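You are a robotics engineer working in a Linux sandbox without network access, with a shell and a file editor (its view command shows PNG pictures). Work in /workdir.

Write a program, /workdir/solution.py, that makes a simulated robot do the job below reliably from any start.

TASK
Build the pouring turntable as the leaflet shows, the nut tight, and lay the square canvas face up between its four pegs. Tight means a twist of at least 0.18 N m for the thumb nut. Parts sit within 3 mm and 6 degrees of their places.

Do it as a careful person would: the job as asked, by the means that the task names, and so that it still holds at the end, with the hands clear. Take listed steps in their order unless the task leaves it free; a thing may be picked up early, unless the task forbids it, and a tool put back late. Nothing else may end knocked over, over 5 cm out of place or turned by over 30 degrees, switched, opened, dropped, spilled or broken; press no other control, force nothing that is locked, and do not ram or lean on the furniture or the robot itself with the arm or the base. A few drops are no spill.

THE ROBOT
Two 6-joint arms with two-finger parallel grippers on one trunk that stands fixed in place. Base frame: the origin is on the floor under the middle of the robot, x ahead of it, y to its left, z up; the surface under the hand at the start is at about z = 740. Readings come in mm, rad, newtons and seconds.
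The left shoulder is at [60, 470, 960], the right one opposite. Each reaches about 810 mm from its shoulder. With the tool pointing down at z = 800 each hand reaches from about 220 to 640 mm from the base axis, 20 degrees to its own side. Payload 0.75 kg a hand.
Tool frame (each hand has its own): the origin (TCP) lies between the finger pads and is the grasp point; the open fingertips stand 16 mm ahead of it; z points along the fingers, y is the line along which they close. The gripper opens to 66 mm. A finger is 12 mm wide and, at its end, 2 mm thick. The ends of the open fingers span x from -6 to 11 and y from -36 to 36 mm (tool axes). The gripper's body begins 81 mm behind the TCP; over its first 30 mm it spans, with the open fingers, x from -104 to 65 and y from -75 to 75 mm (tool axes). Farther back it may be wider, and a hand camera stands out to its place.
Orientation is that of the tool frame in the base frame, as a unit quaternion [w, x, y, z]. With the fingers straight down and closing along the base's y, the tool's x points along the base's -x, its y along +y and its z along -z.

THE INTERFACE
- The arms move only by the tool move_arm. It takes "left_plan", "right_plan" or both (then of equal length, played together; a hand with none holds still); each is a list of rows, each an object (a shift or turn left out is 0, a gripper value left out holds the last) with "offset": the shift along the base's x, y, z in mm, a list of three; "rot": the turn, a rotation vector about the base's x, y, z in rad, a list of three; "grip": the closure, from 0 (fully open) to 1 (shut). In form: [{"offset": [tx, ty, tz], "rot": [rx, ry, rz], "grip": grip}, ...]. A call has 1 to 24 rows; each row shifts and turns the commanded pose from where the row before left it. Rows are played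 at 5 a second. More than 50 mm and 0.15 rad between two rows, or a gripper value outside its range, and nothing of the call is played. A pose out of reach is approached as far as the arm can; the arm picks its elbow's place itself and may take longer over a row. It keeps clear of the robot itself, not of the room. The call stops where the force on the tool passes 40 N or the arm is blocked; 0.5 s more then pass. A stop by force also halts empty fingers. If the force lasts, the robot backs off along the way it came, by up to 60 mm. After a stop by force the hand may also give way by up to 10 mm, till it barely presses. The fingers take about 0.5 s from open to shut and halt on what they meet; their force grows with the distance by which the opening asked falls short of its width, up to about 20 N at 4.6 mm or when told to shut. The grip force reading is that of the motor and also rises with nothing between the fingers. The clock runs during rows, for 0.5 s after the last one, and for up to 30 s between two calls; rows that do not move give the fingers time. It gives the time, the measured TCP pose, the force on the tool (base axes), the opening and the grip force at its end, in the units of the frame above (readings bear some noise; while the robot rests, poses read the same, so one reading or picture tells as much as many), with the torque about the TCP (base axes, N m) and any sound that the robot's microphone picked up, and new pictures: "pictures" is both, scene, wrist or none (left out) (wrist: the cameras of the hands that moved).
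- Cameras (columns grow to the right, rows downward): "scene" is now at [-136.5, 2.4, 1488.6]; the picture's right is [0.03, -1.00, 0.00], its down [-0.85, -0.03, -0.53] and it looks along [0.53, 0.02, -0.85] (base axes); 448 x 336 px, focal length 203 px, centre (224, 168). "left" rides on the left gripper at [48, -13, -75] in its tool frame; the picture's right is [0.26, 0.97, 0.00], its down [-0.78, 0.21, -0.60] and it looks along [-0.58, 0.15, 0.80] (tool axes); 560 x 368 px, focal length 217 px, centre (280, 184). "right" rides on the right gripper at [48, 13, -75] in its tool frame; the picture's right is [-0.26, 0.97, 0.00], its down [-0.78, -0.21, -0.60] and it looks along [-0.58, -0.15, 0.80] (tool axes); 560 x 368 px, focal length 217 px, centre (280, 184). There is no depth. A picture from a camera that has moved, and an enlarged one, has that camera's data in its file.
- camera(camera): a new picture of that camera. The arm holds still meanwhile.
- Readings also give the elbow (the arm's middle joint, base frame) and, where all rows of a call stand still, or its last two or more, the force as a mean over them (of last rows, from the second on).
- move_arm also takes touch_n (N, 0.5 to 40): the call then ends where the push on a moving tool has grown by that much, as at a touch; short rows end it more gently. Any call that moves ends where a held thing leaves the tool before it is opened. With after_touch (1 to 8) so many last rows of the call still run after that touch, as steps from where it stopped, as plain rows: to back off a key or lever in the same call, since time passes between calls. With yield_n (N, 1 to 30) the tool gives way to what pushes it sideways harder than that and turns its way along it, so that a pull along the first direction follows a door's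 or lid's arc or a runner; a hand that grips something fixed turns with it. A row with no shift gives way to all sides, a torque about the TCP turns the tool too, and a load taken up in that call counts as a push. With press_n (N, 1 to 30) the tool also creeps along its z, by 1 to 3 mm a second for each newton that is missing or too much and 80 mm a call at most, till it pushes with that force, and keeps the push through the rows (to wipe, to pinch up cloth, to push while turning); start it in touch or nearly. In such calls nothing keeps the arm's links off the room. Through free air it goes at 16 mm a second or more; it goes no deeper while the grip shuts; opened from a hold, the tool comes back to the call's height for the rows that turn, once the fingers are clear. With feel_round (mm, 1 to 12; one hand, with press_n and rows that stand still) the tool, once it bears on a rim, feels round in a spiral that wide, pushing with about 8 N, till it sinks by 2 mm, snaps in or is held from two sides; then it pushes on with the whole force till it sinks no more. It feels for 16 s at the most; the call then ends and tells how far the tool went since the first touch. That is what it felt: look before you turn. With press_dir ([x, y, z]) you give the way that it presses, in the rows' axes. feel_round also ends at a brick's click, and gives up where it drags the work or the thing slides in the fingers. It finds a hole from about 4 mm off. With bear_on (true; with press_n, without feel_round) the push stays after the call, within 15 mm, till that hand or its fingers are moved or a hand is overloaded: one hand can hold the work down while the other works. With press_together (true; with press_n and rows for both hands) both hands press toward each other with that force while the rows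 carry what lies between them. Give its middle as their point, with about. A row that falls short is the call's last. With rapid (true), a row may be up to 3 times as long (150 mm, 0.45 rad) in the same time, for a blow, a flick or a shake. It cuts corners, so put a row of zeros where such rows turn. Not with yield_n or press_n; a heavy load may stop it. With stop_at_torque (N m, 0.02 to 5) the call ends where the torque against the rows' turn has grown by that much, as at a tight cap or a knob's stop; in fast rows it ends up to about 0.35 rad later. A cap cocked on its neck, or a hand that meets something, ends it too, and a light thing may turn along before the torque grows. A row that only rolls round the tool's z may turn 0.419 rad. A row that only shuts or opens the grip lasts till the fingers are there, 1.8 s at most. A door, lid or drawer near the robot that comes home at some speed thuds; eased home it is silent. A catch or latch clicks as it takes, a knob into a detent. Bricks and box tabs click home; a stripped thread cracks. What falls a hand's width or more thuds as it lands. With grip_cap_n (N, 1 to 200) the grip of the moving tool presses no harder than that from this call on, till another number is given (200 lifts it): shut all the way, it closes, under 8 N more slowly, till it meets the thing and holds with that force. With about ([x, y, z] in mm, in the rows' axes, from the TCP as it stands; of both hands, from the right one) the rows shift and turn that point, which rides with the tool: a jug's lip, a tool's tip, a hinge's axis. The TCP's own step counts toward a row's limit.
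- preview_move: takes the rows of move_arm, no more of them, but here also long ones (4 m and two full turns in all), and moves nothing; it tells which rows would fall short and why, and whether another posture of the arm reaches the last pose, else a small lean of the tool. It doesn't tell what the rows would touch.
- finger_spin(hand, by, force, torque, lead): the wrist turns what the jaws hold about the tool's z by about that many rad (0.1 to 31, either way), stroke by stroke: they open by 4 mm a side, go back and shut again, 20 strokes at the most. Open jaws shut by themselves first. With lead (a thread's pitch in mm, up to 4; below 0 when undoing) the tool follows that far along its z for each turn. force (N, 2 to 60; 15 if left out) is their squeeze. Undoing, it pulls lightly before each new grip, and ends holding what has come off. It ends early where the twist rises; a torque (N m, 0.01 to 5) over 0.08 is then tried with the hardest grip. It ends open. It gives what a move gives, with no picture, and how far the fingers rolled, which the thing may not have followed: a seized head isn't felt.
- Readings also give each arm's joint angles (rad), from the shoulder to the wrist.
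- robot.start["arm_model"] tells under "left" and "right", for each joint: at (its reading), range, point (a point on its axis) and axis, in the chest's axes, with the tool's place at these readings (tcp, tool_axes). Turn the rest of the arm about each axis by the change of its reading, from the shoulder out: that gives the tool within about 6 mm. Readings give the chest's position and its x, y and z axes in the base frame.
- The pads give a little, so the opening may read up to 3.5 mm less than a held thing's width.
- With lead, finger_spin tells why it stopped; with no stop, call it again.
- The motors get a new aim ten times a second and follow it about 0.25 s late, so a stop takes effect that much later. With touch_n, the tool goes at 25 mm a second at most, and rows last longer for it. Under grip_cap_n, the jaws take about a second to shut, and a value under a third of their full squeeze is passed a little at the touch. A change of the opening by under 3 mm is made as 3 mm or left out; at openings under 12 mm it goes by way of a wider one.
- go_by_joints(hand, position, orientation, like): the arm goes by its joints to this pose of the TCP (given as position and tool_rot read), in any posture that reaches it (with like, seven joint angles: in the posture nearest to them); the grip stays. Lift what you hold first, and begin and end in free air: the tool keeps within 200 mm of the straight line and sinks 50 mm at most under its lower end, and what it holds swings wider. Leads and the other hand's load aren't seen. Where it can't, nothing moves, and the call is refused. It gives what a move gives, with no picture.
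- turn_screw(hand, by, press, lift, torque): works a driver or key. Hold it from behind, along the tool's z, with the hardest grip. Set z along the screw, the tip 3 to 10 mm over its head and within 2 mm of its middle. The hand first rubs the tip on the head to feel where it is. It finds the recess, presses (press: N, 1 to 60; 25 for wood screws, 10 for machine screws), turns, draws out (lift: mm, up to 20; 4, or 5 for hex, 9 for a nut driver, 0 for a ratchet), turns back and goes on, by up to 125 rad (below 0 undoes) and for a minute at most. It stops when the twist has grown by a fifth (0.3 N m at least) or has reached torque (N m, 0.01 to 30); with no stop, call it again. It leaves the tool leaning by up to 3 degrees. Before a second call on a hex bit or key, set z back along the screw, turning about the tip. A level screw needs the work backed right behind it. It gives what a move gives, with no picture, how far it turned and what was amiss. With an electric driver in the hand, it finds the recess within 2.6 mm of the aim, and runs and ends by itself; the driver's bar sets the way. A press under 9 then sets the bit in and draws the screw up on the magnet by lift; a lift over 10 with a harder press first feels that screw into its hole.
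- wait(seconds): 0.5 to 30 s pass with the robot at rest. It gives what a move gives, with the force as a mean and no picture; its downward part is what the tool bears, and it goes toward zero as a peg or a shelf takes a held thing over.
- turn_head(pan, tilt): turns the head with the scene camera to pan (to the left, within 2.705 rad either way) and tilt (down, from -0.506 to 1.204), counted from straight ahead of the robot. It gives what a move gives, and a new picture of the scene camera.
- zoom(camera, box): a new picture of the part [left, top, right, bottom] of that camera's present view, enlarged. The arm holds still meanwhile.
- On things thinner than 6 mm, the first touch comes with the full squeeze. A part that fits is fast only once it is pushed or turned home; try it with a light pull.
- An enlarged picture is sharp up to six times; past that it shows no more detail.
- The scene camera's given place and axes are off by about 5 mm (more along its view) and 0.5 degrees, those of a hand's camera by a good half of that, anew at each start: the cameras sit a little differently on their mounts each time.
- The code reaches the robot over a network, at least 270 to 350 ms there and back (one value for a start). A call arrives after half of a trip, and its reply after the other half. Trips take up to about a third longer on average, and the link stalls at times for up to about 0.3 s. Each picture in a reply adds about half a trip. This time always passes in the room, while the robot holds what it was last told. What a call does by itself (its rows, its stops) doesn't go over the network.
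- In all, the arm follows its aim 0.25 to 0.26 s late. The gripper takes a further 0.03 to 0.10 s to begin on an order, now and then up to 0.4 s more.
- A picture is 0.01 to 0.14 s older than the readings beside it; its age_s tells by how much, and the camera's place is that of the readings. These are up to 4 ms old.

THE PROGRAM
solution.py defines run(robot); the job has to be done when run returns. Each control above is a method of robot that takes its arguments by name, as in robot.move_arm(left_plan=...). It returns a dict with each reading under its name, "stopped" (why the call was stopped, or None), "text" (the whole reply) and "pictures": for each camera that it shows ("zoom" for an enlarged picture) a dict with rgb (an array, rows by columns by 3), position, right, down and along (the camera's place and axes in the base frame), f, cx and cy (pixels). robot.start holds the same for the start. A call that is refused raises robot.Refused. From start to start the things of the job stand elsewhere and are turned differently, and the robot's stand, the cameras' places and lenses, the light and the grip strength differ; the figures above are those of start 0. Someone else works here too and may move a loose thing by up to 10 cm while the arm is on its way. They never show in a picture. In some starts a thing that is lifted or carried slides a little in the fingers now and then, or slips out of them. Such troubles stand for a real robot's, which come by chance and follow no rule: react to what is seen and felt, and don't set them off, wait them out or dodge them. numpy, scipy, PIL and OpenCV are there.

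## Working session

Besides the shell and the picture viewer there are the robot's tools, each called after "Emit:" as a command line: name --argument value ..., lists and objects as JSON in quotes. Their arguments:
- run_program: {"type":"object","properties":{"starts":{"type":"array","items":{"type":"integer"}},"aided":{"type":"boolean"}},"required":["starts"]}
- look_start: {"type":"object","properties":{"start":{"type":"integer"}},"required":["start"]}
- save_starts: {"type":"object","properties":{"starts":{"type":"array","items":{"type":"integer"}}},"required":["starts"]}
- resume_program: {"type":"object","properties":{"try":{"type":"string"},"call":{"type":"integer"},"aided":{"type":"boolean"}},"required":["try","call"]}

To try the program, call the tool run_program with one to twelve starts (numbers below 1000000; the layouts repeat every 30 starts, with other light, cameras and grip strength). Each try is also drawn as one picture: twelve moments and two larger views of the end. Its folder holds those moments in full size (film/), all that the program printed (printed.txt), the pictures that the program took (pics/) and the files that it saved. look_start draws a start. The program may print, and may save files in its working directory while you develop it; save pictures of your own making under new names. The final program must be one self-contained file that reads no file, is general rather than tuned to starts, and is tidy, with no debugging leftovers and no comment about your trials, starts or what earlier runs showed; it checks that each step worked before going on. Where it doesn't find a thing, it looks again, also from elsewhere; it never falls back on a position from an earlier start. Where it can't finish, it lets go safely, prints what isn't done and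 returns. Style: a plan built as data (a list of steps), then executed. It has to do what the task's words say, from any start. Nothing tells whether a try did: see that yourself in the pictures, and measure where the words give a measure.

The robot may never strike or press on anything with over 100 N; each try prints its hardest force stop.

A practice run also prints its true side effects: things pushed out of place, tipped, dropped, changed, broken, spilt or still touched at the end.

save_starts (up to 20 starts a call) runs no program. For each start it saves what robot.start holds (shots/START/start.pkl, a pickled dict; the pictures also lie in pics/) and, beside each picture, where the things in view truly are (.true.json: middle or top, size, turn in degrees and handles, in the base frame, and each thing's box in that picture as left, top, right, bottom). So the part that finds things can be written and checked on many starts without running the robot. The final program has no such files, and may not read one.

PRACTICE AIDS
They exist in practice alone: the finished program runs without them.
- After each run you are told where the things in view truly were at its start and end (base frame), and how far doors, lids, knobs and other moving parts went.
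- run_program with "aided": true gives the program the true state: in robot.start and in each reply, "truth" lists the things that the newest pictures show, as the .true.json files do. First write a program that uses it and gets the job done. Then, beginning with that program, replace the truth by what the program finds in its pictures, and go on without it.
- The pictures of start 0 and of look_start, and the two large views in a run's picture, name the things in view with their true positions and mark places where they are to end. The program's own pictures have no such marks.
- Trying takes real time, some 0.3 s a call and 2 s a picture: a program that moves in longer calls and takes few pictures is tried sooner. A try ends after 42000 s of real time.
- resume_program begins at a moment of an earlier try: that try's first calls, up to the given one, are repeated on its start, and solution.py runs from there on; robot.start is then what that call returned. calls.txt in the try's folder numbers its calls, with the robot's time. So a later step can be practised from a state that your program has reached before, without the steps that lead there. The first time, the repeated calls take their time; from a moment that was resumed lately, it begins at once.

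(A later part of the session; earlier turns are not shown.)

```bash
cd /workdir && cat src/60_hand.py src/90_plan.py
```

```text
# ---------------------------------------------------------------- cameras and hands

PAD = np.array([1.8, 0.0, 12.0])    # the middle of the pads' gripping part, in the tool's frame
LIGHT_PRESS = {"press_n": 3, "press_dir": [0, 0, -1]}


class Camera(Frame):
    """A camera, a little off its given mount."""

    SLACK = [4, 4, 1, 0.01, 0.01, 0.02]     # how far a fit to one of its pictures may be off

    def __init__(self, world, robot, name, parent, local, spread):
        super().__init__(world, parent, local, spread)
        self.robot, self.name, self.gains = robot, name, np.ones(3)
        self.wide = View(robot.start["pictures"][name], self)

    def frame_points(self, points, border):
        """The part of the picture that holds these points."""
        pixels, size = self.wide.project(apply(inverse(self.pose), points)), self.wide.size
        low, high = np.clip(pixels.min(0) - border, 0, size), np.clip(pixels.max(0) + border, 0, size)
        extent = size * min(0.999, max(0.25, *((high - low) / size)))
        corner = np.clip((low + high - extent) / 2, 0, size - extent - 1e-3)
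        return np.r_[corner, corner + extent]

    def shoot(self, part=None):
        if part is None:
            reply = self.robot.camera(camera=self.name)
        else:
            reply = self.robot.zoom(camera=self.name, box=part.tolist())
        return self.view_of(next(iter(reply["pictures"].values())))

    def view_of(self, picture):
        self.note(camera_pose(picture))
        view = View(picture, self)
        if self.world.balance(view):
            self.gains = view.gains
        view.gains = self.gains
        return view

    def note(self, given):
        """Takes over the pose that the robot gives with a picture."""
        self.parent.local = given


class HandCamera(Camera):
    """It is placed by the arm's own readings, which are steadier than the pose given with a picture."""

    SLACK = [0] * 6

    def __init__(self, world, robot, arm, tool):
        self.arm, self.last = arm, arm.q
        mount = inverse(arm.kinematics.tool(arm.q)) @ camera_pose(robot.start["pictures"][arm.side])
        super().__init__(world, robot, arm.side, tool, mount, [3, 3, 3, 0.007, 0.007, 0.007])

    def note(self, given):
        self.world.fade(self.parent, Hand.PLAY, math.exp(-0.03 - np.linalg.norm(self.arm.q - self.last) / 3))
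        self.last = self.arm.q


class Hand:
    """An arm with its gripper and camera, handled by the poses that it truly takes."""

    PLAY = [1, 1, 1, 0.003, 0.003, 0.003]    # what the arm's calibration leaves unexplained
    OPEN = 66.0

    def __init__(self, world, robot, side):
        self.world, self.side, self.sign = world, side, 1 if side == "left" else -1
        self.arm = Arm(robot, side)
        self.kinematics = self.arm.kinematics
        self.flange = Flange(world, self.arm)
        self.tool = Frame(world, self.flange, np.eye(4), self.PLAY)
        self.camera = HandCamera(world, robot, self.arm, self.tool)
        self.gripper = Thing(world, "gripper", gripper_shape(self.arm.gap), self.tool)
        self.body, self.squeezing = body_points(side), False
        self.held = self.hold = None
        self.mishaps = []       # the poses in which something went wrong

    def true_pose(self, q):
        return pose(t=self.flange.local[:3]) @ self.kinematics.tool(q + self.flange.local[3:]) @ self.tool.local

    def joints_for(self, T):
        """The joint readings at which the tool truly has this pose; None if it cannot."""
        q = self.kinematics.solve(pose(t=-self.flange.local[:3]) @ T @ inverse(self.tool.local))
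        if q is None:
            return None
        q = q - self.flange.local[3:]
        return q if self.kinematics.margin(q) > 0.02 else None

    def joints_toward(self, T, most=190):
        """As joints_for, but drawn in toward the shoulder as far as is needed, up to most."""
        inward = -turn_z(self.bearing_of(T))[:3, 0]
        for pull in range(0, most + 1, 10):
            q = self.joints_for(pose(t=pull * inward) @ T)
            if q is not None:
                return q
        return None

    def bearing_of(self, T):
        """The direction from the shoulder to a pose, seen from above."""
        x, y = T[:2, 3] - self.kinematics.shoulder[:2]
        return math.atan2(y, x)

    def reach_to(self, T):
        return apart(T, self.kinematics.shoulder)

    def mishaps_near(self, T):
        steps = (step_between(T, other) for other in self.mishaps)
        return sum(np.linalg.norm(step[:3]) < 50 and np.linalg.norm(step[3:]) < 0.4 for step in steps)

    def cloud(self, gap, load=None):
        """Points on the hand and its load in the tool's frame, each with the room that it needs."""
        points = np.vstack([finger_points(gap), self.body])
        margins = np.minimum(1.2 + 0.07 * (16 - points[:, 2]), 10)
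        if load is not None:
            carried = apply(load.local, shape_points(load.shape))
            points, margins = np.vstack([points, carried]), np.r_[margins, np.full(len(carried), 2.0)]
        return points, margins

    def set_gap(self, gap):
        self.squeezing = gap == 0
        if abs(gap - self.arm.gap) > 1:
            self.arm.play([{"grip": float(np.clip(1 - gap / self.OPEN, 0, 1))}, {}])
            self.gripper.shape = gripper_shape(self.arm.gap)

    def follow(self, path, speed=35.0, gap=None, **options):
        """Goes through these joint angles, and makes sure that nothing stopped it."""
        if gap is not None:
            self.set_gap(gap)
        stopped = self.arm.drive(path, speed, **options)
        if stopped:
            raise Trouble(f"the {self.side} hand was stopped: {stopped}")

    def go(self, goal, speed=12.0, **options):
        """Goes straight to a pose."""
        step = step_between(self.tool.pose, goal)
        count = math.ceil(max(np.linalg.norm(step[:3]) / 20, np.linalg.norm(step[3:]) / 0.1, 1))
        path = [self.joints_toward(stepped(self.tool.pose, n / count * step), 30) for n in range(1, count + 1)]
        if any(q is None for q in path):
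            raise Trouble(f"the {self.side} hand does not reach there")
        self.follow(path, speed, **options)

    def rise(self, height, way=UP):
        self.go(pose(t=height * way) @ self.tool.pose)

    def withdraw(self):
        """Takes a hand that is down among the things out: up with a load, else back along its fingers."""
        T = self.tool.pose
        if T[2, 3] < TABLE + 150:
            goal = shift(z=45) @ T if self.held else backed_off(T) if T[2, 2] > -0.6 else T @ shift(z=-50)
            self.nudge(goal[:3, 3] - T[:3, 3])

    def nudge(self, move, turn=(0, 0, 0), speed=8.0):
        """Shifts and turns the tool a little."""
        q = self.arm.q + self.flange.local[3:]
        J = self.kinematics.jacobian(q, self.kinematics.tool(q)[:3, 3])
        weights = np.array([1, 1, 1, 200, 200, 200])
        change = np.linalg.solve((J.T * weights ** 2) @ J + 9 * np.eye(6), (J.T * weights ** 2) @ np.r_[move, turn])
        self.follow([self.arm.q + change], speed)

    def trim(self, move, sink=0.0):
        """Shifts the fingertips sideways by the wrist alone, which sticks least, while the arm sinks."""
        axis, move = self.tool.pose[:3, 2], np.clip(move[:2], -8, 8)
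        move = np.r_[move, -(move @ axis[:2]) / axis[2]]
        stopped = self.arm.play([{"offset": (move - (0, 0, sink)).tolist(),
                                  "rot": (np.cross(axis, move) / Kinematics.HAND).tolist()}])
        if stopped:
            raise Trouble(f"the {self.side} hand was stopped: {stopped}")

    def roll(self, angle, **options):
        """Rolls the last joint alone to this angle; gives the reason if it was stopped."""
        axis = self.arm.command(self.arm.q + self.arm.lead)[:3, 2]
        count = math.ceil(abs(angle - self.arm.q[5]) / 0.14) or 1
        return self.arm.play([{"rot": ((angle - self.arm.q[5]) / count * axis).tolist()}] * count, **options)

    def touch_down(self):
        """Brings the fingertips lightly onto what is just under them."""
        self.arm.play([{}] * 6, **LIGHT_PRESS)

    def feel_in(self):
        """Feels round for the hole under the held thing."""
        self.arm.play([{}], feel_round=3, **LIGHT_PRESS)
        self.arm.relax()

    def push(self, goal, force):
        """Goes to a pose, pushes there with this force and eases off; gives how far it stayed above the pose."""
        q = self.joints_for(goal)
        if q is None:
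            raise Trouble(f"the {self.side} hand cannot push there")
        self.follow([q] + [q + self.arm.lead_for(q, force, PAD)] * 5, speed=4)
        short = self.tool.pose[2, 3] - goal[2, 3]
        dlog('   push', step_between(goal, self.tool.pose)[:3], self.arm.force)
        self.arm.relax()
        return short

    def haul(self, goal):
        """Goes to a pose against a drag, leading by as much as that takes."""
        self.go(goal, speed=8)
        for _ in range(4):
            short = step_between(self.tool.pose, goal)[:3] * (1, 1, 0)
            if np.linalg.norm(short) < 8 or np.linalg.norm(self.arm.force) > 26:
                return
            way = short / np.linalg.norm(short)
            lead = self.arm.lead_for(self.arm.q, min(8, 0.3 * np.linalg.norm(short)) * way, PAD)
            dlog('   haul', short, self.arm.force)
            self.arm.play(self.arm.rows([self.arm.q + self.arm.lead, self.arm.q + self.arm.lead + lead], 6))

    def hover(self, goal, within=2.5):
        """Corrects the tool's pose with the whole arm, ending on a way down."""
        for _ in range(3):
            error = step_between(self.tool.pose, goal)
            if math.hypot(*error[:2]) < within and -3 < error[2] < 2 and np.linalg.norm(error[3:]) < 0.02:
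                return
            self.nudge(error[:3] * 0.9, error[3:])

    def settle(self, goal, within=0.8):
        """Brings the tool down to a goal that is near; gives the shift that is left."""
        for _ in range(8):
            error = step_between(self.tool.pose, goal)[:3]
            if math.hypot(*error[:2]) < within and error[2] > -0.9 or self.arm.force[2] > 11:
                break
            self.trim(0.85 * error, np.clip(-0.8 * error[2], 0, 4))
        return step_between(self.tool.pose, goal)[:3]



# ---------------------------------------------------------------- the job

@dataclass
class Step:
    """One step of the job; if it places a part, with the part that bears it and its seat there."""
    what: str
    skill: object
    part: str = ""
    base: str = ""
    seat: Seat = None

    def seat_on(self, bench):
        return replace(self.seat, base=bench[self.base])

    def carry_out(self, builder):
        self.skill(builder, *((self.part, self.seat_on(builder.bench)) if self.part else ()))

    def holds(self, bench):
        return not self.part or bench.occupant(self.part, self.seat_on(bench)) is not None


# A push on a cross arm's end tips the hub on its spindle; this is that motion, seen from the end hole.
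TIPPING = shift(-70, 0, -21) @ turn_y(0.095) @ shift(70, 0, 21)

PLAN = [
    Step("find the parts", Builder.find_parts),
    Step("put the thrust bearing on the spindle", Builder.mount, "bearing", "foot",
         Seat(None, shift(z=30), depth=32, home=25)),
    Step("put the hub on the spindle", Builder.mount, "hub", "foot",
         Seat(None, shift(z=41), depth=21, home=14)),
    Step("slide the foot within reach of both hands", Builder.slide_foot),
    Step("put the blue arm on the stud", Builder.mount, "blue arm", "hub",
         Seat(None, shift(z=28) @ turn_z(0.45), depth=23, home=14, turns=QUARTER_TURNS)),
    Step("put the pink arm across it", Builder.mount, "pink arm", "blue arm",
         Seat(None, turn_z(math.pi / 2), depth=16, home=4, turns=HALF_TURNS)),
    Step("put the washer on the stud", Builder.mount, "washer", "hub",
         Seat(None, shift(z=42), depth=9, home=11, drop=6)),
    Step("set the thumb nut on the stud", Builder.set_on_stud, "nut", "hub", Seat(None, shift(z=44), depth=7)),
    Step("screw the thumb nut tight", Builder.tighten, "nut", "hub", Seat(None, shift(z=44), depth=7)),
    *[Step(f"put a peg into the {which} hole of the {arm}", Builder.mount, "peg", arm,
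           Seat(None, end @ shift(HOLE_REACH, 0, 2), depth=12, home=6.5, push=18, give=TIPPING))
      for arm in ARMS for which, end in zip(("first", "second"), HALF_TURNS[::-1])],
    Step("lay the canvas between the pegs", Builder.lay_canvas, "canvas", "blue arm",
         Seat(None, shift(z=26), depth=14, turns=QUARTER_TURNS)),
]
TRIES = 6       # for each step


def run(robot):
    builder, mishaps = Builder(robot), (Trouble, robot.Refused, np.linalg.LinAlgError)
    finished, failures, unsure = set(), [0] * len(PLAN), False
    while pending := [n for n, step in enumerate(PLAN) if n not in finished or not step.holds(builder.bench)]:
        n = pending[0]
        if failures[n] == TRIES:
            with contextlib.suppress(*mishaps):
                builder.clear_hands()
            print("Not done:", "; ".join(PLAN[n].what for n in pending))
            return
        try:
            if unsure:
                dlog('== recover')
                builder.clear_hands(keep=PLAN[n].part if failures[n] < 2 or PLAN[n].part == "canvas" else "")
                builder.find_parts()
                unsure = False
                continue
            dlog('==', PLAN[n].what, PLAN[n].part)
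            finished.discard(n)
            PLAN[n].carry_out(builder)
            finished.add(n)
        except mishaps as mishap:
            dlog('!! TROUBLE', mishap)
            print(f"Trying to {PLAN[n].what}: {mishap}.")
            failures[n] += 1
            unsure = True
    print("The turntable is built and the canvas lies on it.")
```

```bash
cd /workdir && sed -n 1,250p src/70_bench.py
```

```text
# ---------------------------------------------------------------- the bench

# The things in the order in which they are sought, each with what it is laid out on, and how high.
STOCK = [("canvas", None, 40), ("foot", None, 0), ("leaflet", None, 0), ("blue arm", None, 0), ("pink arm", None, 0),
         ("peg block", None, 0), ("washer board", None, 0), ("hub", None, 0), ("bearing", None, 0),
         *[("peg", "peg block", 4)] * 4, ("nut", "washer board", 8), ("washer", "washer board", 16)]
ARMS = ("blue arm", "pink arm")
TOPPLERS = ("hub", "peg")
SMALL_PARTS = ("hub", "bearing", "peg", "nut", "washer")
LANDINGS = ("washer board", "peg block", "foot", "pink arm", "blue arm", "canvas")      # what those may fall on

# Where the left hand looks from, mirrored for the right: x, y, yaw, lean.
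LOOKOUTS = [(330, 300, -1.1, 0.0), (300, 200, 0.0, 0.55), (340, 200, 0.9, -0.2), (300, 20, 0.0, 0.55),
            (300, 380, 0.0, 0.55), (450, 300, 1.57, 0.3), (450, 150, 1.57, 0.3), (450, 150, -1.57, 0.3)]


def tool_pose(point, yaw=0.0, lean=0.0):
    """The tool with its pads at a point, turned by yaw and leaning about its closing axis."""
    return pose(t=point) @ turn_z(yaw) @ turn_y(math.pi + lean) @ pose(t=-PAD)


def shows_notch(name, T):
    """Whether a cross arm at this pose has its notch up."""
    return (name == "blue arm") == (tilt(T) < math.pi / 2)


def footprint(thing, T):
    return apply(T, shape_points(thing.shape))


class Room:
    """The things as obstacles, where they are now."""

    def __init__(self, world, skip=(), also=()):
        self.things = [(thing, thing.pose, inverse(thing.pose)) for thing in world.things
                       if thing.known and not thing.makes_way and thing not in skip or thing in also]

    def distances(self, points, within=60.0):
        """From each point to the nearest thing, up to within."""
        least = np.full(len(points), within)
        for thing, T, back in self.things:
            near = ((points - T[:3, 3]) ** 2).sum(1) < (math.hypot(thing.shape.radius, thing.shape.height) + within) ** 2
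            if near.any():
                local = apply(back, points[near])
                least[near] = np.min([least[near]] + [solid.distance(local) for solid in thing.shape.solids], 0)
        return least

    def clearance(self, hand, q, cloud):
        """The room that a hand has to spare at these joint angles."""
        points, margins = cloud
        true = apply(hand.true_pose(q), points)
        spare = np.min([self.distances(true, 40.0), true[:, 2] - TABLE, true[:, 1] - WALL], 0) - margins
        as_read = apply(hand.kinematics.tool(q), points) - (0, 0, TABLE)
        return min(spare.min(), SHAPES["deck"].solids[0].distance(as_read).min() - 3)


class Bench:
    """Keeps track of all that stands on the table, and moves the hands among it."""

    def __init__(self, robot):
        self.robot, self.world = robot, World()
        self.left, self.right = self.hands = [Hand(self.world, robot, side) for side in SIDES]
        head = Frame(self.world, None, np.eye(4), np.zeros(6))
        self.scene = Camera(self.world, robot, "scene", head, np.eye(4), [4, 4, 7, 0.009, 0.009, 0.009])
        self.stock = {Thing(self.world, name, SHAPES[name]): laid_out for name, *laid_out in STOCK}
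        self.deck, self.stand, self.rib, self.stud = (Thing(self.world, name, SHAPES[name])
                                                      for name in ("deck", "stand", "rib", "stud"))
        self.world.put(self.deck, None, shift(z=TABLE), np.zeros(6))
        self.calibrated = False
        self.front = None       # how far ahead the table begins
        self.leads = []         # names and poses of what may be a missing thing
        self.decoys = []        # those at which a close look showed none
        self.suspects = set()   # the things that may have fallen, since a hand was at them or they look amiss
        self.canvas_way = None  # the tool's poses when it had lifted the canvas, and when it gripped it
        self.doubted = {}       # whether a thing that went astray has yet to be seen plainly

    def __getitem__(self, name):
        return self.all(name)[0]

    def all(self, name):
        return [thing for thing in self.stock if thing.name == name]

    def free_hands(self):
        return [hand for hand in self.hands if hand.gripper.makes_way]

    def empty_hands(self):
        return [hand for hand in self.free_hands() if not hand.held]

    def other(self, hand):
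        return self.left if hand is self.right else self.right

    def occupant(self, name, seat):
        return next((thing for thing in self.all(name)
                     if thing.parent is seat.base and apart(thing.local, seat.place) < 10), None)

    def in_block(self, peg):
        return abs(peg.pose[2, 3] - TABLE - 4) < 2.5 and tilt(peg.pose) < 0.1

    def forget(self, thing):
        thing.parent, thing.known = None, False

    def lose(self, thing):
        """Forgets where a thing is, and notes the place under it as the first one to search."""
        self.leads.append((thing.name, shift(z=min(0, TABLE + 60 - thing.pose[2, 3])) @ thing.pose))
        self.forget(thing)

    def is_on_rib(self, T):
        return self.rib.known and np.linalg.norm(T[:3, 3] - apply(self.rib.pose, (0, 0, 8))) < 7

    def is_on_turntable(self, thing):
        return thing.pose[2, 3] > TABLE + 55 and apart(thing.pose, self["foot"].pose) < 115

    def way_out(self, thing, T):
        """The way to lift a thing from this pose, for each mm of height: aslant if the canvas hangs over it."""
        canvas, points = self["canvas"], footprint(thing, T)
        if not canvas.known or T[2, 3] > canvas.pose[2, 3] - 10:
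            return UP
        outward = (T[:3, 3] - canvas.pose[:3, 3]) * (1, 1, 0) / max(apart(T, canvas.pose), 1)
        for way in UP + np.outer((0, 0.8, 1.2, 1.6), outward):
            lifted = np.vstack([points + height * way for height in range(10, 50, 5)])
            if canvas.shape.solids[0].distance(apply(inverse(canvas.pose), lifted)).min() > 6:
                break
        return way

    def misleads(self, name, T):
        return sum(name == other and apart(T, place) < 20 for other, place in self.decoys)

    def missing(self):
        return [thing for thing in self.stock if not thing.known and thing.name != "leaflet"]

    # ------------------------------------------------------------ seeing

    def look(self, hand, *wanted, close_up=False):
        """Takes a picture with a hand's camera; tells how the things fit it."""
        part = None
        if close_up:
            points = np.vstack([footprint(thing, thing.pose) for thing in wanted])
            part = hand.camera.frame_points(points, 30)
        self.view = hand.camera.shoot(part)
        self.world.fit(self.view, hand.gripper)
        return self.study(self.view, wanted)

    def study(self, view, wanted=()):
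        """Fits the known things to a picture, the wanted ones last and with more care."""
        eye = view.camera.pose[:3, 3]
        size = {thing: view.focal * min(thing.shape.radius, 50) / np.linalg.norm(thing.pose[:3, 3] - eye)
                for thing in self.stock if thing.known and thing.name != "leaflet"}
        for thing in size:
            if thing.parent is None:
                self.world.loosen(thing, [0.1, 0.1, 0, 0, 0, 0.001 * bool(thing.shape.period)])
        self.world.align(view, [thing for thing in size if size[thing] > 5])
        others = sorted((thing for thing in size if size[thing] > 9 and thing not in wanted), key=size.get, reverse=True)
        matches = {thing: self.world.fit(view, thing) for thing in others}
        if self["hub"].parent is self["foot"] and view.camera is not self.scene:
            self.world.put(self.stud, self["hub"], np.eye(4), np.zeros(6))
            self.world.loosen(self["hub"], [0.1, 0.1, 0, 0.002, 0.002, 0])
            matches[self.stud] = self.world.fit(view, self.stud)
            self.forget(self.stud)
        return matches | {thing: self.fit_with_care(view, thing) for thing in wanted}

    def fit_with_care(self, view, thing):
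        """Fits a thing, and takes it to have moved a little if it then fits clearly better."""
        plain = self.world.fit(view, thing, commit=False)
        if plain.seen > 0.2 and (plain.score < 0.62 or not plain):
            before = self.world.covariance.copy()
            if any(thing is hand.held for hand in self.hands):
                self.world.loosen(thing, [3, 0.3, 3, 0.02, 0.15, 0.03], inverse(thing.local) @ pose(t=PAD))
            elif thing.parent is None:
                self.world.loosen(thing, [5, 5, 0.5, 0.003, 0.003, 0.1 * bool(thing.shape.period)])
            elif thing.name in (*ARMS, "peg", "canvas"):
                self.let_spin(0.15)
            loose = self.world.fit(view, thing, commit=False)
            if not loose or loose.score < max(0.5, plain.score + 0.08 * bool(plain)):
                self.world.covariance = before
        return self.world.fit(view, thing)

    def let_spin(self, angle):
        """Allows for the turntable having turned by about this much."""
        if self["blue arm"].parent is self["hub"]:
            self.world.loosen(self["blue arm"], [0, 0, 0, 0, 0, angle])

    def level_turntable(self):
        """Takes the turntable, which tips a little under a hand, to stand level again, turned as it is."""
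        for thing in (self[name] for name in ("hub", *ARMS) if self[name].root is self["foot"]):
            self.world.put(thing, thing.parent, shift(z=thing.local[2, 3]) @ turn_z(heading(thing.local)),
                           [0.2, 0.2, 0.15, 0.003, 0.003, 0.006 * bool(thing.shape.period)])
        self.let_spin(0.04)

    def place_at(self, thing, T, level):
        """Takes a thing to be near a pose; level is whether it stands flat there."""
        spread = [0.4, 0.003, 0.003, 0.08 * bool(thing.shape.period)] if level else [1.5, 0.1, 0.1, 0.2]
        middle = pose(t=apply(T, (0, 0, thing.shape.height / 2)))
        self.world.put(thing, None, T, [25, 25, *spread], inverse(T) @ middle)

    def landings(self, thing):
        """What a thing may be on, likeliest first, each with the height at which it is then."""
        name, level = self.stock[thing]
        places = [(self[name] if name else None, TABLE + level), (None, TABLE)]
        if thing.name in SMALL_PARTS:
            places += [(self[other], apply(self[other].pose, (0, 0, SHAPES[other].face[2] - 5 * (other == "foot")))[2])
                       for other in LANDINGS if other == name or thing in self.suspects]
        return [(support, z) for support, z in dict.fromkeys(places) if support is None or support.known]

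    def guesses(self, view, thing, support, z):
        """Poses in which a picture may show a thing at this height, each with whether it lies flat."""
        shape, thing.known = thing.shape, False
        guesses = [(T, support is not self["foot"]) for T in self.world.candidates(view, thing, z, support)]
        yaws = np.arange(0, 6.2, shape.period or math.pi / 6)
        may_lie = thing.name in TOPPLERS or thing in self.suspects
        for angle in shape.rests if may_lie and abs(z - TABLE - 4) > 1 else ():
            rest = lying(shape, angle)
            rise = apply(rest, (0, 0, shape.middle))[2] - (shape.middle if shape.period else shape.face[2])
            guesses += [(shift(z=-rise) @ T @ turn_z(yaw) @ rest, angle == math.pi)
                        for T in self.world.candidates(view, thing, z + rise, support)[:2]
                        if view.is_near(T) or thing.name in TOPPLERS for yaw in yaws]
        middle = lambda T: apply(inverse(support.pose) @ T, (0, 0, shape.height / 2))[:2]
        return [(T, level) for T, level in guesses if support is None or support.shape.covers(*middle(T), 5)]

    def discover(self, views, thing):
        """Seeks a thing all over these pictures, and takes the pose that fits best."""
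        wide = 6.5 if thing.name == "hub" else 3        # its colour merges with its shadow
        keyed = bool(thing.shape.period)
        searches = {True: [wide, wide, 0, 0, 0, 0.04 * keyed],
                    False: [2.5, 2.5, 2.5, 0.1, 0.1 - 0.06 * keyed, 0.04 * keyed]}
        half = min(thing.shape.face[:2]) / 2
        core = lattice((-half, half, 3), (-half, half, 3), [max(4, thing.shape.middle)] * 2 + [1])
        most, best, leads = 0.4, None, []
        for support, z in self.landings(thing):
            bearers = [self["hub"], self["washer"]] if z > TABLE + 60 else []
            room = Room(self.world, [support, self.rib, self.stand, self.deck, *bearers]
                        + [other for other in self.stock if other.root is thing])
            is_free = lambda T, overlap: thing.name == "leaflet" or (
                room.distances(footprint(thing, T)).min() > -overlap and room.distances(apply(T, core)).min() > -2.5)
            for view in views if most <= 0.55 else ():
                for T, level in self.guesses(view, thing, support, z):
                    if not is_free(T, 10):
                        continue
                    self.place_at(thing, T, level)
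                    match = self.world.fit(view, thing, searches[level], commit=False)
                    merit = match.score - 0.1 if thing.name == "leaflet" else match.score * math.sqrt(match.seen)
                    merit -= (0.04 if keyed else 0.12) * (not level)
                    merit -= 0.2 * (not view.is_near(T)) * self.misleads(thing.name, T)
                    if match and thing.name in ARMS:
                        evidence = self.world.notch_evidence(view, thing, match.pose)
                        evidence *= 1 if shows_notch(thing.name, T) else -1
                        merit += 0.6 * min(0, evidence - 0.2 * (tilt(T) > 1))
                    HYPO.append((thing.name, merit, bool(match), level, z, match.pose))
                    leads.append((merit, T))
                    if match and merit > most and is_free(match.pose, 5):
                        most, best = merit, (view, T, level)
```

```bash
cd /workdir && sed -n 251,470p src/70_bench.py
```

```text
        thing.known = False
        if best:
            seen_in, T, level = best
            dlog('  merit', round(most, 2), 'tilt', round(math.degrees(tilt(T))))
            self.place_at(thing, T, level)
            whole = self.world.fit(seen_in, thing, searches[level]).seen > 0.7
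            plain = whole and seen_in.is_near(T)
            for view in views:
                if view is not seen_in:
                    self.world.fit(view, thing)
            self.add_support(thing)
            self.doubted[thing] = most < 0.6 or (not plain if self.calibrated else keyed and not whole)
            if plain:
                self.decoys = [(name, place) for name, place in self.decoys if name != thing.name or apart(place, T) > 20]
        elif leads:
            self.leads.append((thing.name, max(leads, key=lambda lead: lead[0])[1]))

    def examine(self, thing):
        """Finds out from close by on what a thing is, and whether it stands or how it lies."""
        T = thing.pose
        self.suspects.add(thing)
        try:
            for _ in range(4):
                hand = self.watch([thing], 125 + 0.5 * thing.shape.radius, self.empty_hands())
                if not self.stop_rolling(hand, thing):
                    break
                T = thing.pose
        finally:
            self.forget(thing)
        part = hand.camera.frame_points(footprint(thing, T), 45)
        self.look(hand)
        self.discover([self.view, hand.camera.shoot(part)], thing)
        if not thing.known or apart(thing.pose, T) > 20:
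            self.decoys.append((thing.name, T))

    def find_rolling(self, hand, near):
        """Where a peg near this pose is that keeps on moving, and its step from picture to picture; else None."""
        spots, was_moving = hand.camera.shoot().yellow_spots(near), False
        for _ in range(4):
            self.robot.wait(seconds=0.5)
            earlier, spots = spots, hand.camera.shoot().yellow_spots(near)
            steps = [min((spot - other for other in earlier), key=np.linalg.norm, default=spot) for spot in spots]
            moving = [(spot, step) for spot, step in zip(spots, steps) if 2 < np.linalg.norm(step) < 30]
            dlog('   spots', np.array(spots).round().tolist(), moving)
            if moving and was_moving:
                return max(moving, key=lambda one: np.linalg.norm(one[1]))
            if all(np.linalg.norm(step) <= 2 for step in steps):
                break
            was_moving = bool(moving)
        return None

    def stop_rolling(self, hand, peg):
        """If a peg has fallen over and rolls away, sets the fingertips in its path; tells whether it did."""
        rolling = peg.name == "peg" and not hand.held and self.find_rolling(hand, peg.pose)
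        if not rolling:
            return False
        (spot, step), room, cloud = rolling, Room(self.world, [peg]), hand.cloud(0)
        reach, facing = 22 * step / np.linalg.norm(step), heading(hand.tool.pose @ turn_y(math.pi))
        self.place_at(peg, shift(*spot, TABLE), True)
        for count, lean, yaw in itertools.product((6, 5, 4), (0.2, -0.2, 0.5, -0.5), (0, 0.8, -0.8, 1.6, -1.6)):
            stop = np.clip(spot + reach + count * step, (self.front, -548), (790, 548))
            T = tool_pose((*stop, TABLE + 10), facing + yaw, lean)
            if strain(hand, room, cloud, T) < BARELY:
                dlog('   block', stop, count, lean, yaw)
                self.travel(hand, shift(z=35) @ T, 0)
                hand.go(T, speed=20)
                self.robot.wait(seconds=8)      # till the peg has come to rest against them
                self.place_at(peg, shift(*(stop - reach), TABLE), True)
                hand.rise(45)
                return True
        return False

    def follow_leads(self):
        """Takes a close look at each place that may hold a missing thing."""
        while self.leads:
            name, T = self.leads.pop(0)
            thing = next((thing for thing in self.missing() if thing.name == name), None)
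            if thing and self.misleads(name, T) < 2:
                dlog('  lead', name, T[:3, 3].round())
                self.place_at(thing, T, True)
                count = len(self.decoys)
                with contextlib.suppress(Trouble):
                    self.examine(thing)
                if not thing.known and len(self.decoys) == count:
                    self.decoys.append((name, T))

    def find_turntable(self, views):
        """Finds by its cross arms where the turntable stands, and how far it has turned."""
        foot, blue, search = self["foot"], self["blue arm"], [3, 3, 0, 0, 0, 0.04]
        arms = [self[name] for name in ARMS if self[name].root is foot]
        before, covariance = self.world.snapshot(), self.world.covariance.copy()
        self.world.loosen(foot, [8, 8, 0, 0, 0, 0])
        self.let_spin(0.1)
        most, best = 0.4, None
        for view, arm in itertools.product(views, arms):
            for T in self.world.candidates(view, arm, arm.pose[2, 3], foot):
                blue.local = blue.local @ turn_z(wrap(heading(T) - heading(arm.pose), math.pi))
                foot.local = shift(*(T[:2, 3] - arm.pose[:2, 3])) @ foot.local
                matches = [self.world.fit(view, one, search, commit=False) for one in arms]
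                merit = min(bool(match) * match.score * math.sqrt(match.seen) for match in matches)
                if merit > most:
                    most, best = merit, (view, self.world.snapshot())
                self.world.restore(before)
        dlog('  turntable', round(most, 2), bool(best))
        if best is None:
            self.world.covariance = covariance
            return
        self.world.restore(best[1])
        for arm in arms:
            self.world.fit(best[0], arm, search)

    def add_support(self, thing):
        """Notes the stand under the canvas and the rib under the washer, which are hard to see."""
        x, y, z = thing.pose[:3, 3]
        if thing.name == "canvas" and z > TABLE + 30 and not self.stand.known:
            yaw = math.pi / 2 + wrap(heading(thing.pose), math.pi / 2)
            self.world.put(self.stand, None, shift(x, y, TABLE) @ turn_z(yaw), np.zeros(6))
        if thing.name == "washer" and abs(z - TABLE - 16) < 3 and not self.rib.known:
            self.world.put(self.rib, None, shift(x, y, z - 8) @ turn_z(heading(self["washer board"].pose)), np.zeros(6))

    def review(self, views):
        """Gives up the places of the things that these pictures do not bear out."""
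        matches = [pair for view in views for pair in self.study(view).items()]
        amiss = {thing for thing, match in matches if match.seen > 0.7 or thing.name in ("foot", *ARMS) and match.seen > 0.3}
        amiss -= {thing for thing, match in matches if match and match.score > 0.47}
        if self["blue arm"].parent is self["hub"] and amiss & {self["foot"], self["blue arm"]}:
            self.find_turntable(views)
            amiss.discard(self["foot"])
        for thing in self.stock:
            if thing in amiss and thing.parent is None:
                self.lose(thing)

    def survey(self):
        """Looks over the whole table, with the hands' cameras too while something is missing."""
        for hand in self.hands:
            self.park(hand)
        picture = self.robot.turn_head(pan=0, tilt=1.0)["pictures"]["scene"]
        self.scene.note(camera_pose(picture))
        parts = [self.scene.frame_points([(x, y + aside, TABLE) for x in (210, 720) for aside in (-170, 170)], 0)
                 for y in (300, 0, -300)]
        views = [self.scene.shoot(part) for part in parts]
        self.review(views)
        for thing in self.stock:
            if not thing.known:
                self.discover(views, thing)
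        self.front = self.front or self.scene.view_of(picture).table_front()
        dlog('  front', self.front)
        for hand in () if self.calibrated else self.hands:
            for lookout, gap in zip(LOOKOUTS, (66, 35, 15)):
                self.look_out(hand, *lookout, gap)
        self.calibrated = True
        self.follow_leads()
        for hand, lookout in itertools.product(self.empty_hands(), LOOKOUTS[1:]):
            if self.missing():
                self.look_out(hand, *lookout, hand.OPEN)
                self.follow_leads()
        for hand in self.hands:
            self.park(hand)

    def look_out(self, hand, x, y, yaw, lean, gap):
        T = tool_pose((x, y * hand.sign, 920), yaw * hand.sign, lean)
        if hand.joints_for(T) is not None:
            self.make_way(hand)
            self.travel(hand, T, gap)
            self.look(hand)
            for thing in self.missing():
                self.discover([self.view], thing)

    def watch(self, things, distance, hands):
        """Brings the best of these hands to where its camera sees the things."""
        hand, where = plan_view(self, hands, things, distance)
        self.make_way(hand)
        self.travel(hand, where, hand.OPEN)
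        return hand

    # ------------------------------------------------------------ moving

    def travel(self, hand, goal, gap=None):
        """Takes a hand to a pose through free air, no higher and no farther round than is needed."""
        here, start, end = hand.tool.pose, hand.arm.q, hand.joints_for(goal)
        if end is None:
            raise Trouble(f"the {hand.side} hand does not reach there")
        room = Room(self.world, [hand.held], [self.other(hand).gripper])
        cloud = hand.cloud(max(hand.arm.gap, gap or 0), hand.held)
        enough = min(12, *(room.clearance(hand, q, cloud) - 1 for q in (start, end)))
        best, most = None, min(enough, 0) - 2
        for (out, back), rise in itertools.product(((0, 0), (0, 90), (90, 0)), (0, 25, 50, 80, 120, 170)):
            ends = here @ shift(z=-out), goal @ shift(z=-back)
            top = max(T[2, 3] for T in ends) + rise
            up, over = (shift(z=top - T[2, 3]) @ T for T in ends)
            stops = [q for q in map(hand.joints_toward, [ends[0]] * bool(out) + [up, over] + [ends[1]] * bool(back))
                     if q is not None]
            way = [q for a, b in itertools.pairwise([start, *stops, end])
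                   for q in np.linspace(a, b, 2 + int(np.abs(b - a).max() / 0.04))[1:]]
            spare = min(room.clearance(hand, q, cloud) for q in way)
            if spare > most:
                best, most = stops, spare
            if most >= enough:
                break
        if best is None:
            raise Trouble(f"no free way for the {hand.side} hand")
        hand.follow([q for q in best for _ in range(2)] + [end], gap=gap)

    def make_way(self, hand):
        if self.other(hand).gripper.makes_way:
            self.park(self.other(hand))

    def park(self, hand):
        """Takes a hand out of the way; with the canvas, which is kept level, back to where it lifted it."""
        goal = self.canvas_way[0] if hand.held is self["canvas"] else tool_pose((330, 450 * hand.sign, 970))
        if np.linalg.norm(hand.tool.pose[:3, 3] - goal[:3, 3]) > 50:
            self.travel(hand, goal)
```

```bash
cd /workdir && cat src/80_plans.py
```

```text
# ---------------------------------------------------------------- choosing grasps and places

@dataclass
class Grip:
    """How a kind of thing is held from above."""
    width: float
    tips: float             # how far the fingertips stay above its underside
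    along: tuple = (0,)     # how far the pads may be from its middle

    @property
    def opening(self):
        return self.width + 15


GRIPS = {"bearing": Grip(35, 2), "hub": Grip(48, 9), "blue arm": Grip(30, 1.5, (0, -27, 27)),
         "pink arm": Grip(30, 1.5, (-30, 30)), "washer": Grip(24, 0.5), "nut": Grip(27, 1),
         "peg": Grip(28, 14), "canvas": Grip(17, 0)}
UPRIGHT, LEANS = (0,), (0, 0.15, -0.15, 0.3, -0.3, 0.45, -0.45, 0.6, -0.6)
ALL_ROUND = [turn_z(a) for a in np.arange(24) * math.pi / 12]
QUARTER_TURNS, HALF_TURNS = ALL_ROUND[::6], ALL_ROUND[::12]
BRACE_GAP, CANVAS_LIFT = 54.0, 55.0
BARELY = 10.0       # the strain of a pose that will only just do, and is not planned for


@dataclass
class Seat:
    """Where a thing goes, with heights over that place."""
    base: Thing | None
    place: np.ndarray
    depth: float = 0.0      # where it begins to go in
    home: float = 2.0       # from where it would slide home by itself
    drop: float = 0.5       # where it is let go
    turns: list = field(default_factory=lambda: ALL_ROUND)
    push: float = 0.0       # the force that a tight fit takes
    give: np.ndarray = field(default_factory=pose)      # how the seat gives way under that push

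    @property
    def pose(self):
        return self.place if self.base is None else self.base.pose @ self.place

    def miss(self, thing):
        return apply(inverse(self.pose), thing.pose[:3, 3])

    def twist(self, thing):
        """How far a thing is turned from the nearest of the turns in which it belongs here."""
        return abs(wrap(heading(inverse(self.pose) @ thing.pose), 2 * math.pi / len(self.turns)))


@dataclass
class Move:
    """A way to take a thing to its seat."""
    cost: float
    hand: Hand
    thing: Thing
    hold: np.ndarray        # the tool in the thing's frame
    way: np.ndarray = field(default_factory=lambda: UP)     # by which the hand comes and goes


def holds(thing, leans, deeper=0.0):
    """The tool's poses on a thing, but for turns about its axis, each with what its lean costs."""
    grip = GRIPS[thing.name]
    for along, lean in itertools.product(grip.along, leans):
        height = grip.tips - deeper + 4 * math.cos(lean) + 5 * abs(math.sin(lean))
        yield 2 * abs(lean) + 0.15 * (abs(along) - abs(grip.along[0])), tool_pose((along, 0, height), 0, lean)


def lean_of(hold):
    return math.pi - tilt(hold)


def turns_on(thing, source):
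    """The turns about a thing's axis with which the fingers can shut on it at the pose source."""
    if thing.shape.period:
        return HALF_TURNS
    if math.sin(tilt(source)) > 0.4:
        return [turn_z(math.atan2(source[2, 1], source[2, 0])) @ turn for turn in HALF_TURNS]
    return ALL_ROUND


def strain(hand, room, cloud, T, heights=(1.5, 40), since=None, way=UP):
    """How hard it is for a hand to work between two heights on a way from this pose; infinite if it cannot.

    since is the posture that it comes from with a load, if that matters.
    """
    path = [hand.joints_for(pose(t=z * way) @ T) for z in np.linspace(*heights, 1 + math.ceil(np.ptp(heights) / 14))]
    if any(q is None for q in path):
        return math.inf
    low, margin, spare = path[0], min(map(hand.kinematics.margin, path)), math.inf
    for q in path:
        spare = min(spare, room.clearance(hand, q, cloud))
        if spare < -2:
            return math.inf
    swing = 0 if since is None else abs(low[3] - since[3])
    return (4 * max(0, 0.45 - margin) + 0.3 * max(0, 4 - spare) + 0.05 * abs(low[5]) + 1.5 * max(0, swing - 2)
            + 2 * min(hand.mishaps_near(T), 2) + BARELY * (spare < 0.5 or margin < 0.08))


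def easiest(hand, room, cloud, base, turns, hold, **how):
    """The turn of a hold about a base that strains a hand least, after that strain."""
    return min(((strain(hand, room, cloud, base @ turn @ hold, **how), turn) for turn in turns), key=lambda o: o[0])


def plan_put(hand, thing, hold, seat, since=None):
    """The turn in which a thing that is held thus goes into a seat most easily, after its strain."""
    return easiest(hand, Room(hand.world, [thing]), hand.cloud(GRIPS[thing.name].opening), seat.pose, seat.turns, hold,
                   heights=(seat.drop + 3, seat.depth + 30), since=since)


def turns_beside(thing, hold):
    """The turns with which the fingers can shut on a thing that the other hand has by this hold."""
    if thing.shape.period:
        return HALF_TURNS
    return [turn_z(math.atan2(hold[1, 1], hold[0, 1]) + aside) @ turn for turn in HALF_TURNS for aside in (0, 0.2, -0.2)]


def plan_move(bench, thing, source, seat, leans=LEANS, turns=None, limit=BARELY):
    """The easiest way to take a thing from the pose source to a seat; None if there is none."""
    room = Room(bench.world, [] if np.allclose(source, thing.pose) else [thing])
    best, way = Move(limit, None, None, None), bench.way_out(thing, source)
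    for hand in bench.free_hands():
        cloud = hand.cloud(GRIPS[thing.name].opening)
        for cost, hold in holds(thing, leans, 3.5 * bench.is_on_rib(source)):
            if cost < best.cost:
                taking, turn = easiest(hand, room, cloud, source, turns or turns_on(thing, source), hold, way=way)
                taking += 30 * max(0, lean_of(source @ turn @ hold) - 0.62)
                if cost + taking < best.cost:
                    cost += taking + plan_put(hand, thing, hold, seat)[0]
                    if cost < best.cost:
                        best = Move(cost, hand, thing, turn @ hold, way)
    return best if best.hand else None


def plan_meeting(bench, giver, thing, hold, seat, leans):
    """Where a hand holds a tipped part upright for the other one to take: the cost and the part's pose."""
    room, cloud = Room(bench.world, [thing]), giver.cloud(GRIPS[thing.name].opening)
    places = [shift(x, y, z) @ turn for x in (330, 420) for y in (-90, 0, 90) for z in (910, 960, 1010, 1060)
              for turn in ALL_ROUND[::2]]
    costs = [strain(giver, room, cloud, T @ hold, (-25, 25)) + (T[2, 3] - 910) / 100
             + max(0, (T @ hold)[1, 2] * giver.sign) * 5 for T in places]
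    as_it_is, least, meeting = (giver.arm.q, giver.gripper.makes_way, giver.gripper.shape), 2 * BARELY, None
    try:
        giver.gripper.makes_way, giver.gripper.shape = False, gripper_shape(GRIPS[thing.name].width - 2)
        for n in np.argsort(costs)[:12]:
            if costs[n] < BARELY <= least:
                giver.arm.q = giver.joints_for(places[n] @ hold)
                if move := plan_move(bench, thing, places[n], seat, leans, turns_beside(thing, hold), least - costs[n]):
                    least, meeting = costs[n] + move.cost, places[n]
    finally:
        giver.arm.q, giver.gripper.makes_way, giver.gripper.shape = as_it_is
    return least, meeting


def righting_moves(bench, thing, source):
    """The ways to grip a part that lies tipped at the pose source so that its top stays free, the easiest first."""
    room, moves = Room(bench.world, [] if np.allclose(source, thing.pose) else [thing]), []
    turns, way = turns_on(thing, source), bench.way_out(thing, source)
    for hand, slant, side in itertools.product(bench.hands, (0, 0.3, -0.3, 0.6, -0.6), (1, -1)):
        lean = tilt(source) + slant
        hold = tool_pose((22 * side * bool(thing.shape.period), 0, thing.shape.middle - (lean > 2.4)), 0, side * lean)
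        cost, turn = easiest(hand, room, hand.cloud(GRIPS[thing.name].opening), source, turns, hold, way=way)
        if 1.4 < lean < 2.9 and cost < BARELY and lean_of(source @ turn @ hold) < 0.7:
            moves.append(Move(cost + abs(slant) + 2 * abs(lean - 1.8), hand, thing, turn @ hold, way))
    return sorted(moves, key=lambda move: move.cost)


def plan_righting(bench, thing, seat, leans):
    """The way to lift a part that lies tipped, so that it can be passed to the other hand; None if there is none."""
    least, best = 2 * BARELY, None
    for move in righting_moves(bench, thing, thing.pose):
        if least >= BARELY:
            cost, _ = plan_meeting(bench, move.hand, thing, move.hold, seat, leans)
            least, best = (cost, move) if cost < least - 1 else (least, best)
    return best


def edge_hold(aside, yaw, roll, pitch=0.0, lift=0.0):
    """The tool on the canvas, with a finger on each face, pointing in from one side."""
    return shift(68, aside, 8.5 + lift) @ turn_z(yaw) @ turn_y(-math.pi / 2 - pitch) @ turn_z(roll)


def plan_canvas_move(bench, seat):
    """The way to take the canvas to its seat, and the tool's pose on it before the fingers shut.

    The hand points downward at first, since its body would otherwise meet the table.
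    """
    canvas, room = bench["canvas"], Room(bench.world)
    best, best_start = Move(math.inf, None, None, None), None
    for hand, aside, share, roll in itertools.product(bench.hands, (-58, -48, -38, 38, 48, 58), (1, 0.5, 0),
                                                      (-math.pi / 2, math.pi / 2)):
        yaw, cloud = share * math.atan2(aside, 68), hand.cloud(hand.OPEN)
        hold = edge_hold(aside, yaw, roll)
        if plan_put(hand, canvas, hold, seat)[0] >= best.cost:
            continue
        for turn in QUARTER_TURNS:
            lifted = hand.joints_for(shift(z=CANVAS_LIFT) @ canvas.pose @ turn @ hold)
            if lifted is None:
                continue
            putting = 0.6 * (1 - share) + abs(aside) / 100 + plan_put(hand, canvas, hold, seat, lifted)[0]
            for pitch in (0.05, 0.3, 0.4, 0.5) if putting < best.cost else ():
                start = turn @ edge_hold(aside, yaw, roll, pitch, min(45 * pitch, 20 - 20 * pitch))
                cost = (putting + 2 * pitch + strain(hand, room, cloud, canvas.pose @ start, (0, 0))
                        + strain(hand, room, cloud, backed_off(canvas.pose @ start), (0, 40)))
                if cost < best.cost:
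                    best, best_start = Move(cost, hand, canvas, turn @ hold), start
    if best_start is None:
        raise Trouble("the canvas cannot be brought to its place")
    return best, best_start


def plan_brace(bench, hand):
    """How a hand keeps the turntable still, clear of the other hand: the cost, the cross arm and the hold on it."""
    room, cloud, plans = Room(bench.world), hand.cloud(BRACE_GAP), [(math.inf, None, None)]
    over_foot = inverse(bench["foot"].pose)
    for name, turn, lean, yaw in itertools.product(ARMS, HALF_TURNS, (0.7, 0.8, 0.9, 1.0, 1.15), (0, 0.25, -0.25)):
        hold = turn @ tool_pose((88, 0, 6), yaw, lean)
        T = bench[name].pose @ hold
        spare = min(solid.distance(apply(over_foot @ T, cloud[0])).min() for solid in SHAPES["spinning hand"].solids)
        if spare > 8:
            plans.append((strain(hand, room, cloud, T) + abs(yaw) + 0.05 * max(0, 30 - spare), bench[name], hold))
    return min(plans, key=lambda plan: plan[0])


def plan_tightening(bench):
    """Shares out the work on the nut: the move of the hand that turns it, and the brace of the other."""
    nut, plans = bench["nut"], []
    (_, hold), = holds(nut, UPRIGHT)
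    for hand in bench.hands:
        turning, turn = easiest(hand, Room(bench.world), hand.cloud(GRIPS["nut"].opening), nut.pose, ALL_ROUND, hold)
        bracing, *brace = plan_brace(bench, bench.other(hand))
        plans.append((Move(turning + bracing, hand, nut, turn @ hold), brace))
    move, brace = min(plans, key=lambda plan: plan[0].cost)
    if math.isinf(move.cost):
        raise Trouble("the turntable cannot be held still")
    return move, brace


def plan_view(bench, hands, things, distance):
    """The hand, and its pose, whose camera sees these things best from that far."""
    middle = np.mean([apply(thing.pose, (0, 0, thing.shape.height)) for thing in things], 0)
    room, plans = Room(bench.world), []
    for hand, turn, lean in itertools.product(hands, ALL_ROUND[::2], (0, 0.3, -0.3, 0.6, -0.6)):
        T = turn @ turn_y(math.pi + lean) @ hand.camera.local
        T = pose(T[:3, :3], middle - distance * T[:3, :3] @ (0, -0.4, 0.92)) @ inverse(hand.camera.local)
        cost = strain(hand, room, hand.cloud(hand.OPEN), T, (-12, 12))
        if cost < BARELY:
            true_joints, hand.arm.q = hand.arm.q, hand.joints_for(T)
            seen = np.mean([bench.world.outline(hand.camera.wide, thing)[2] for thing in things])
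            hand.arm.q = true_joints
            plans.append((cost + 0.5 * abs(lean) - 3 * seen, hand, T))
    if not plans:
        raise Trouble(f"the {things[0].name} cannot be looked at")
    return min(plans, key=lambda plan: plan[0])[1:]


def free_seats(bench, thing, near):
    """Places on the bare table for a thing, the roomiest and nearest first."""
    room, turn = Room(bench.world, [thing]), turn_z(math.pi / 2 * bool(thing.shape.period))
    places = [shift(x, y, TABLE) @ turn for x in range(max(260, bench.front + 45), 540, 30) for y in range(-420, 421, 30)]
    spares = [min(*(room.distances(footprint(thing, shift(z=z) @ T)).min() for z in (0, 40)),
                  apart(T, bench["foot"].pose) - 110) for T in places]
    ranked = sorted((apart(T, near) - 5 * min(spare, 45), n) for n, (T, spare) in enumerate(zip(places, spares))
                    if spare > 15)
    return [Seat(None, places[n], drop=4 if thing.name == "washer" else 0.5, home=5 if thing.name == "washer" else 2,
                 turns=HALF_TURNS if thing.shape.period else ALL_ROUND) for _, n in ranked]


def awkwardness(bench, place):
    """How hard it would be to build on a foot that stands at this place."""
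    left, right = (hand.reach_to(place) for hand in bench.hands)
    return 6 * max(0, right - 560) + 3 * max(0, left - 620) + 20 * max(0, min(left, right) - 565)


def plan_shove(bench):
    """How to slide the foot by its hub to a better place: the hand, its hold and the way; None to leave it."""
    foot, hub = bench["foot"], bench["hub"]
    room = Room(bench.world, [thing for thing in bench.stock if thing.root is foot])
    start, options = foot.pose[:3, 3], []
    pegs = [peg.pose for peg in bench.all("peg") if peg.parent is None]
    crowding = lambda place: 3 * max(0, 150 - min([apart(place, peg) for peg in pegs] + [150]))
    nearest = max(290, bench.front + 68)
    as_it_is = awkwardness(bench, start) + crowding(start) + 10 * max(0, nearest - 7 - start[0])
    for x, y in itertools.product(range(nearest, 500, 10), range(-140, 121, 10)):
        way = np.array([x - start[0], y - start[1], 0])
        cost = 130 + 0.4 * np.linalg.norm(way) + awkwardness(bench, (x, y)) + crowding((x, y))
        if cost < as_it_is:
            spare = room.distances(np.linspace(start, start + way, 12) + (0, 0, 8), 130.0) - 70
            cost += 3 * max(0, 30 - spare[-1]) + 6 * max(0, min(15, spare[0]) - spare.min())
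            if spare.min() > min(6, spare[0] - 1) and cost < as_it_is:
                options.append((cost, way))
    for _, way in sorted(options, key=lambda option: option[0]):
        plans = []
        for hand, (cost, hold), side in itertools.product(bench.hands, holds(hub, LEANS), (-1, 1)):
            T = pose(t=hub.pose[:3, 3]) @ turn_z(math.atan2(way[1], way[0]) + side * math.pi / 2) @ hold
            cloud = hand.cloud(GRIPS["hub"].opening)
            cost += sum(strain(hand, room, cloud, pose(t=share * way) @ T) for share in (0, 0.5, 1))
            plans.append((cost, hand, inverse(hub.pose) @ T))
        cost, hand, hold = min(plans, key=lambda plan: plan[0])
        if cost < 6:
            return hand, hold, way
    return None


def plan_drag(bench, arm, seat):
    """How to draw a cross arm to a free place by a fingertip in its middle hole: hand, hold and way, or None."""
    room, corner = Room(bench.world, [arm]), np.array([-2.5, 0, 16])
    hole = apply(arm.pose, (0, 0, 7))
    hole[2] += 7 * (not shows_notch(arm.name, arm.pose))
    can_be_taken = lambda T: plan_move(bench, arm, T, seat) if tilt(T) < 1 else righting_moves(bench, arm, T)
    spare = lambda way: min(room.distances(footprint(arm, pose(t=share * way) @ arm.pose)).min() for share in (0.5, 1))
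    ends = [x for x in hole[0] + (0, 30, -30, 60, -60, -90) if max(262, bench.front + 35) <= x < 520]
    ends = (262, 272, 282, 295) if hole[0] < 262 else ends
    ways = [np.array([x - hole[0], y, 0]) for x in ends for y in (0, -25, 25, -50, 50, -75, 75, -100, -130)]
    best, plan = math.inf, None
    for way in (way for way in ways if way.any() and spare(way) > 2):
        pulling = np.linalg.norm(way) / 20 - 0.3 * min(spare(way), 22)
        short = way * (1 - 6 / np.linalg.norm(way))
        if pulling < best and not can_be_taken(pose(t=short) @ arm.pose):
            pulling += BARELY
        for hand, lean, yaw in itertools.product(bench.hands, (0.4, 0.5, 0.6, 0.3), (0, 0.3, -0.3, 0.6, -0.6, 1.2, -1.2)):
            cost = pulling + abs(yaw) + max(lean - 0.4, 10 * (0.4 - lean))
            if cost < best:
                T = pose(t=hole) @ turn_z(yaw) @ shift(1.2, 0, -2.5) @ turn_y(math.pi + lean) @ pose(t=-corner)
                cost += sum(strain(hand, room, hand.cloud(0), pose(t=share * way) @ T) for share in (0, 0.5, 1))
                if cost < best:
                    best, plan = cost, (hand, inverse(arm.pose) @ T, way)
    return plan
```

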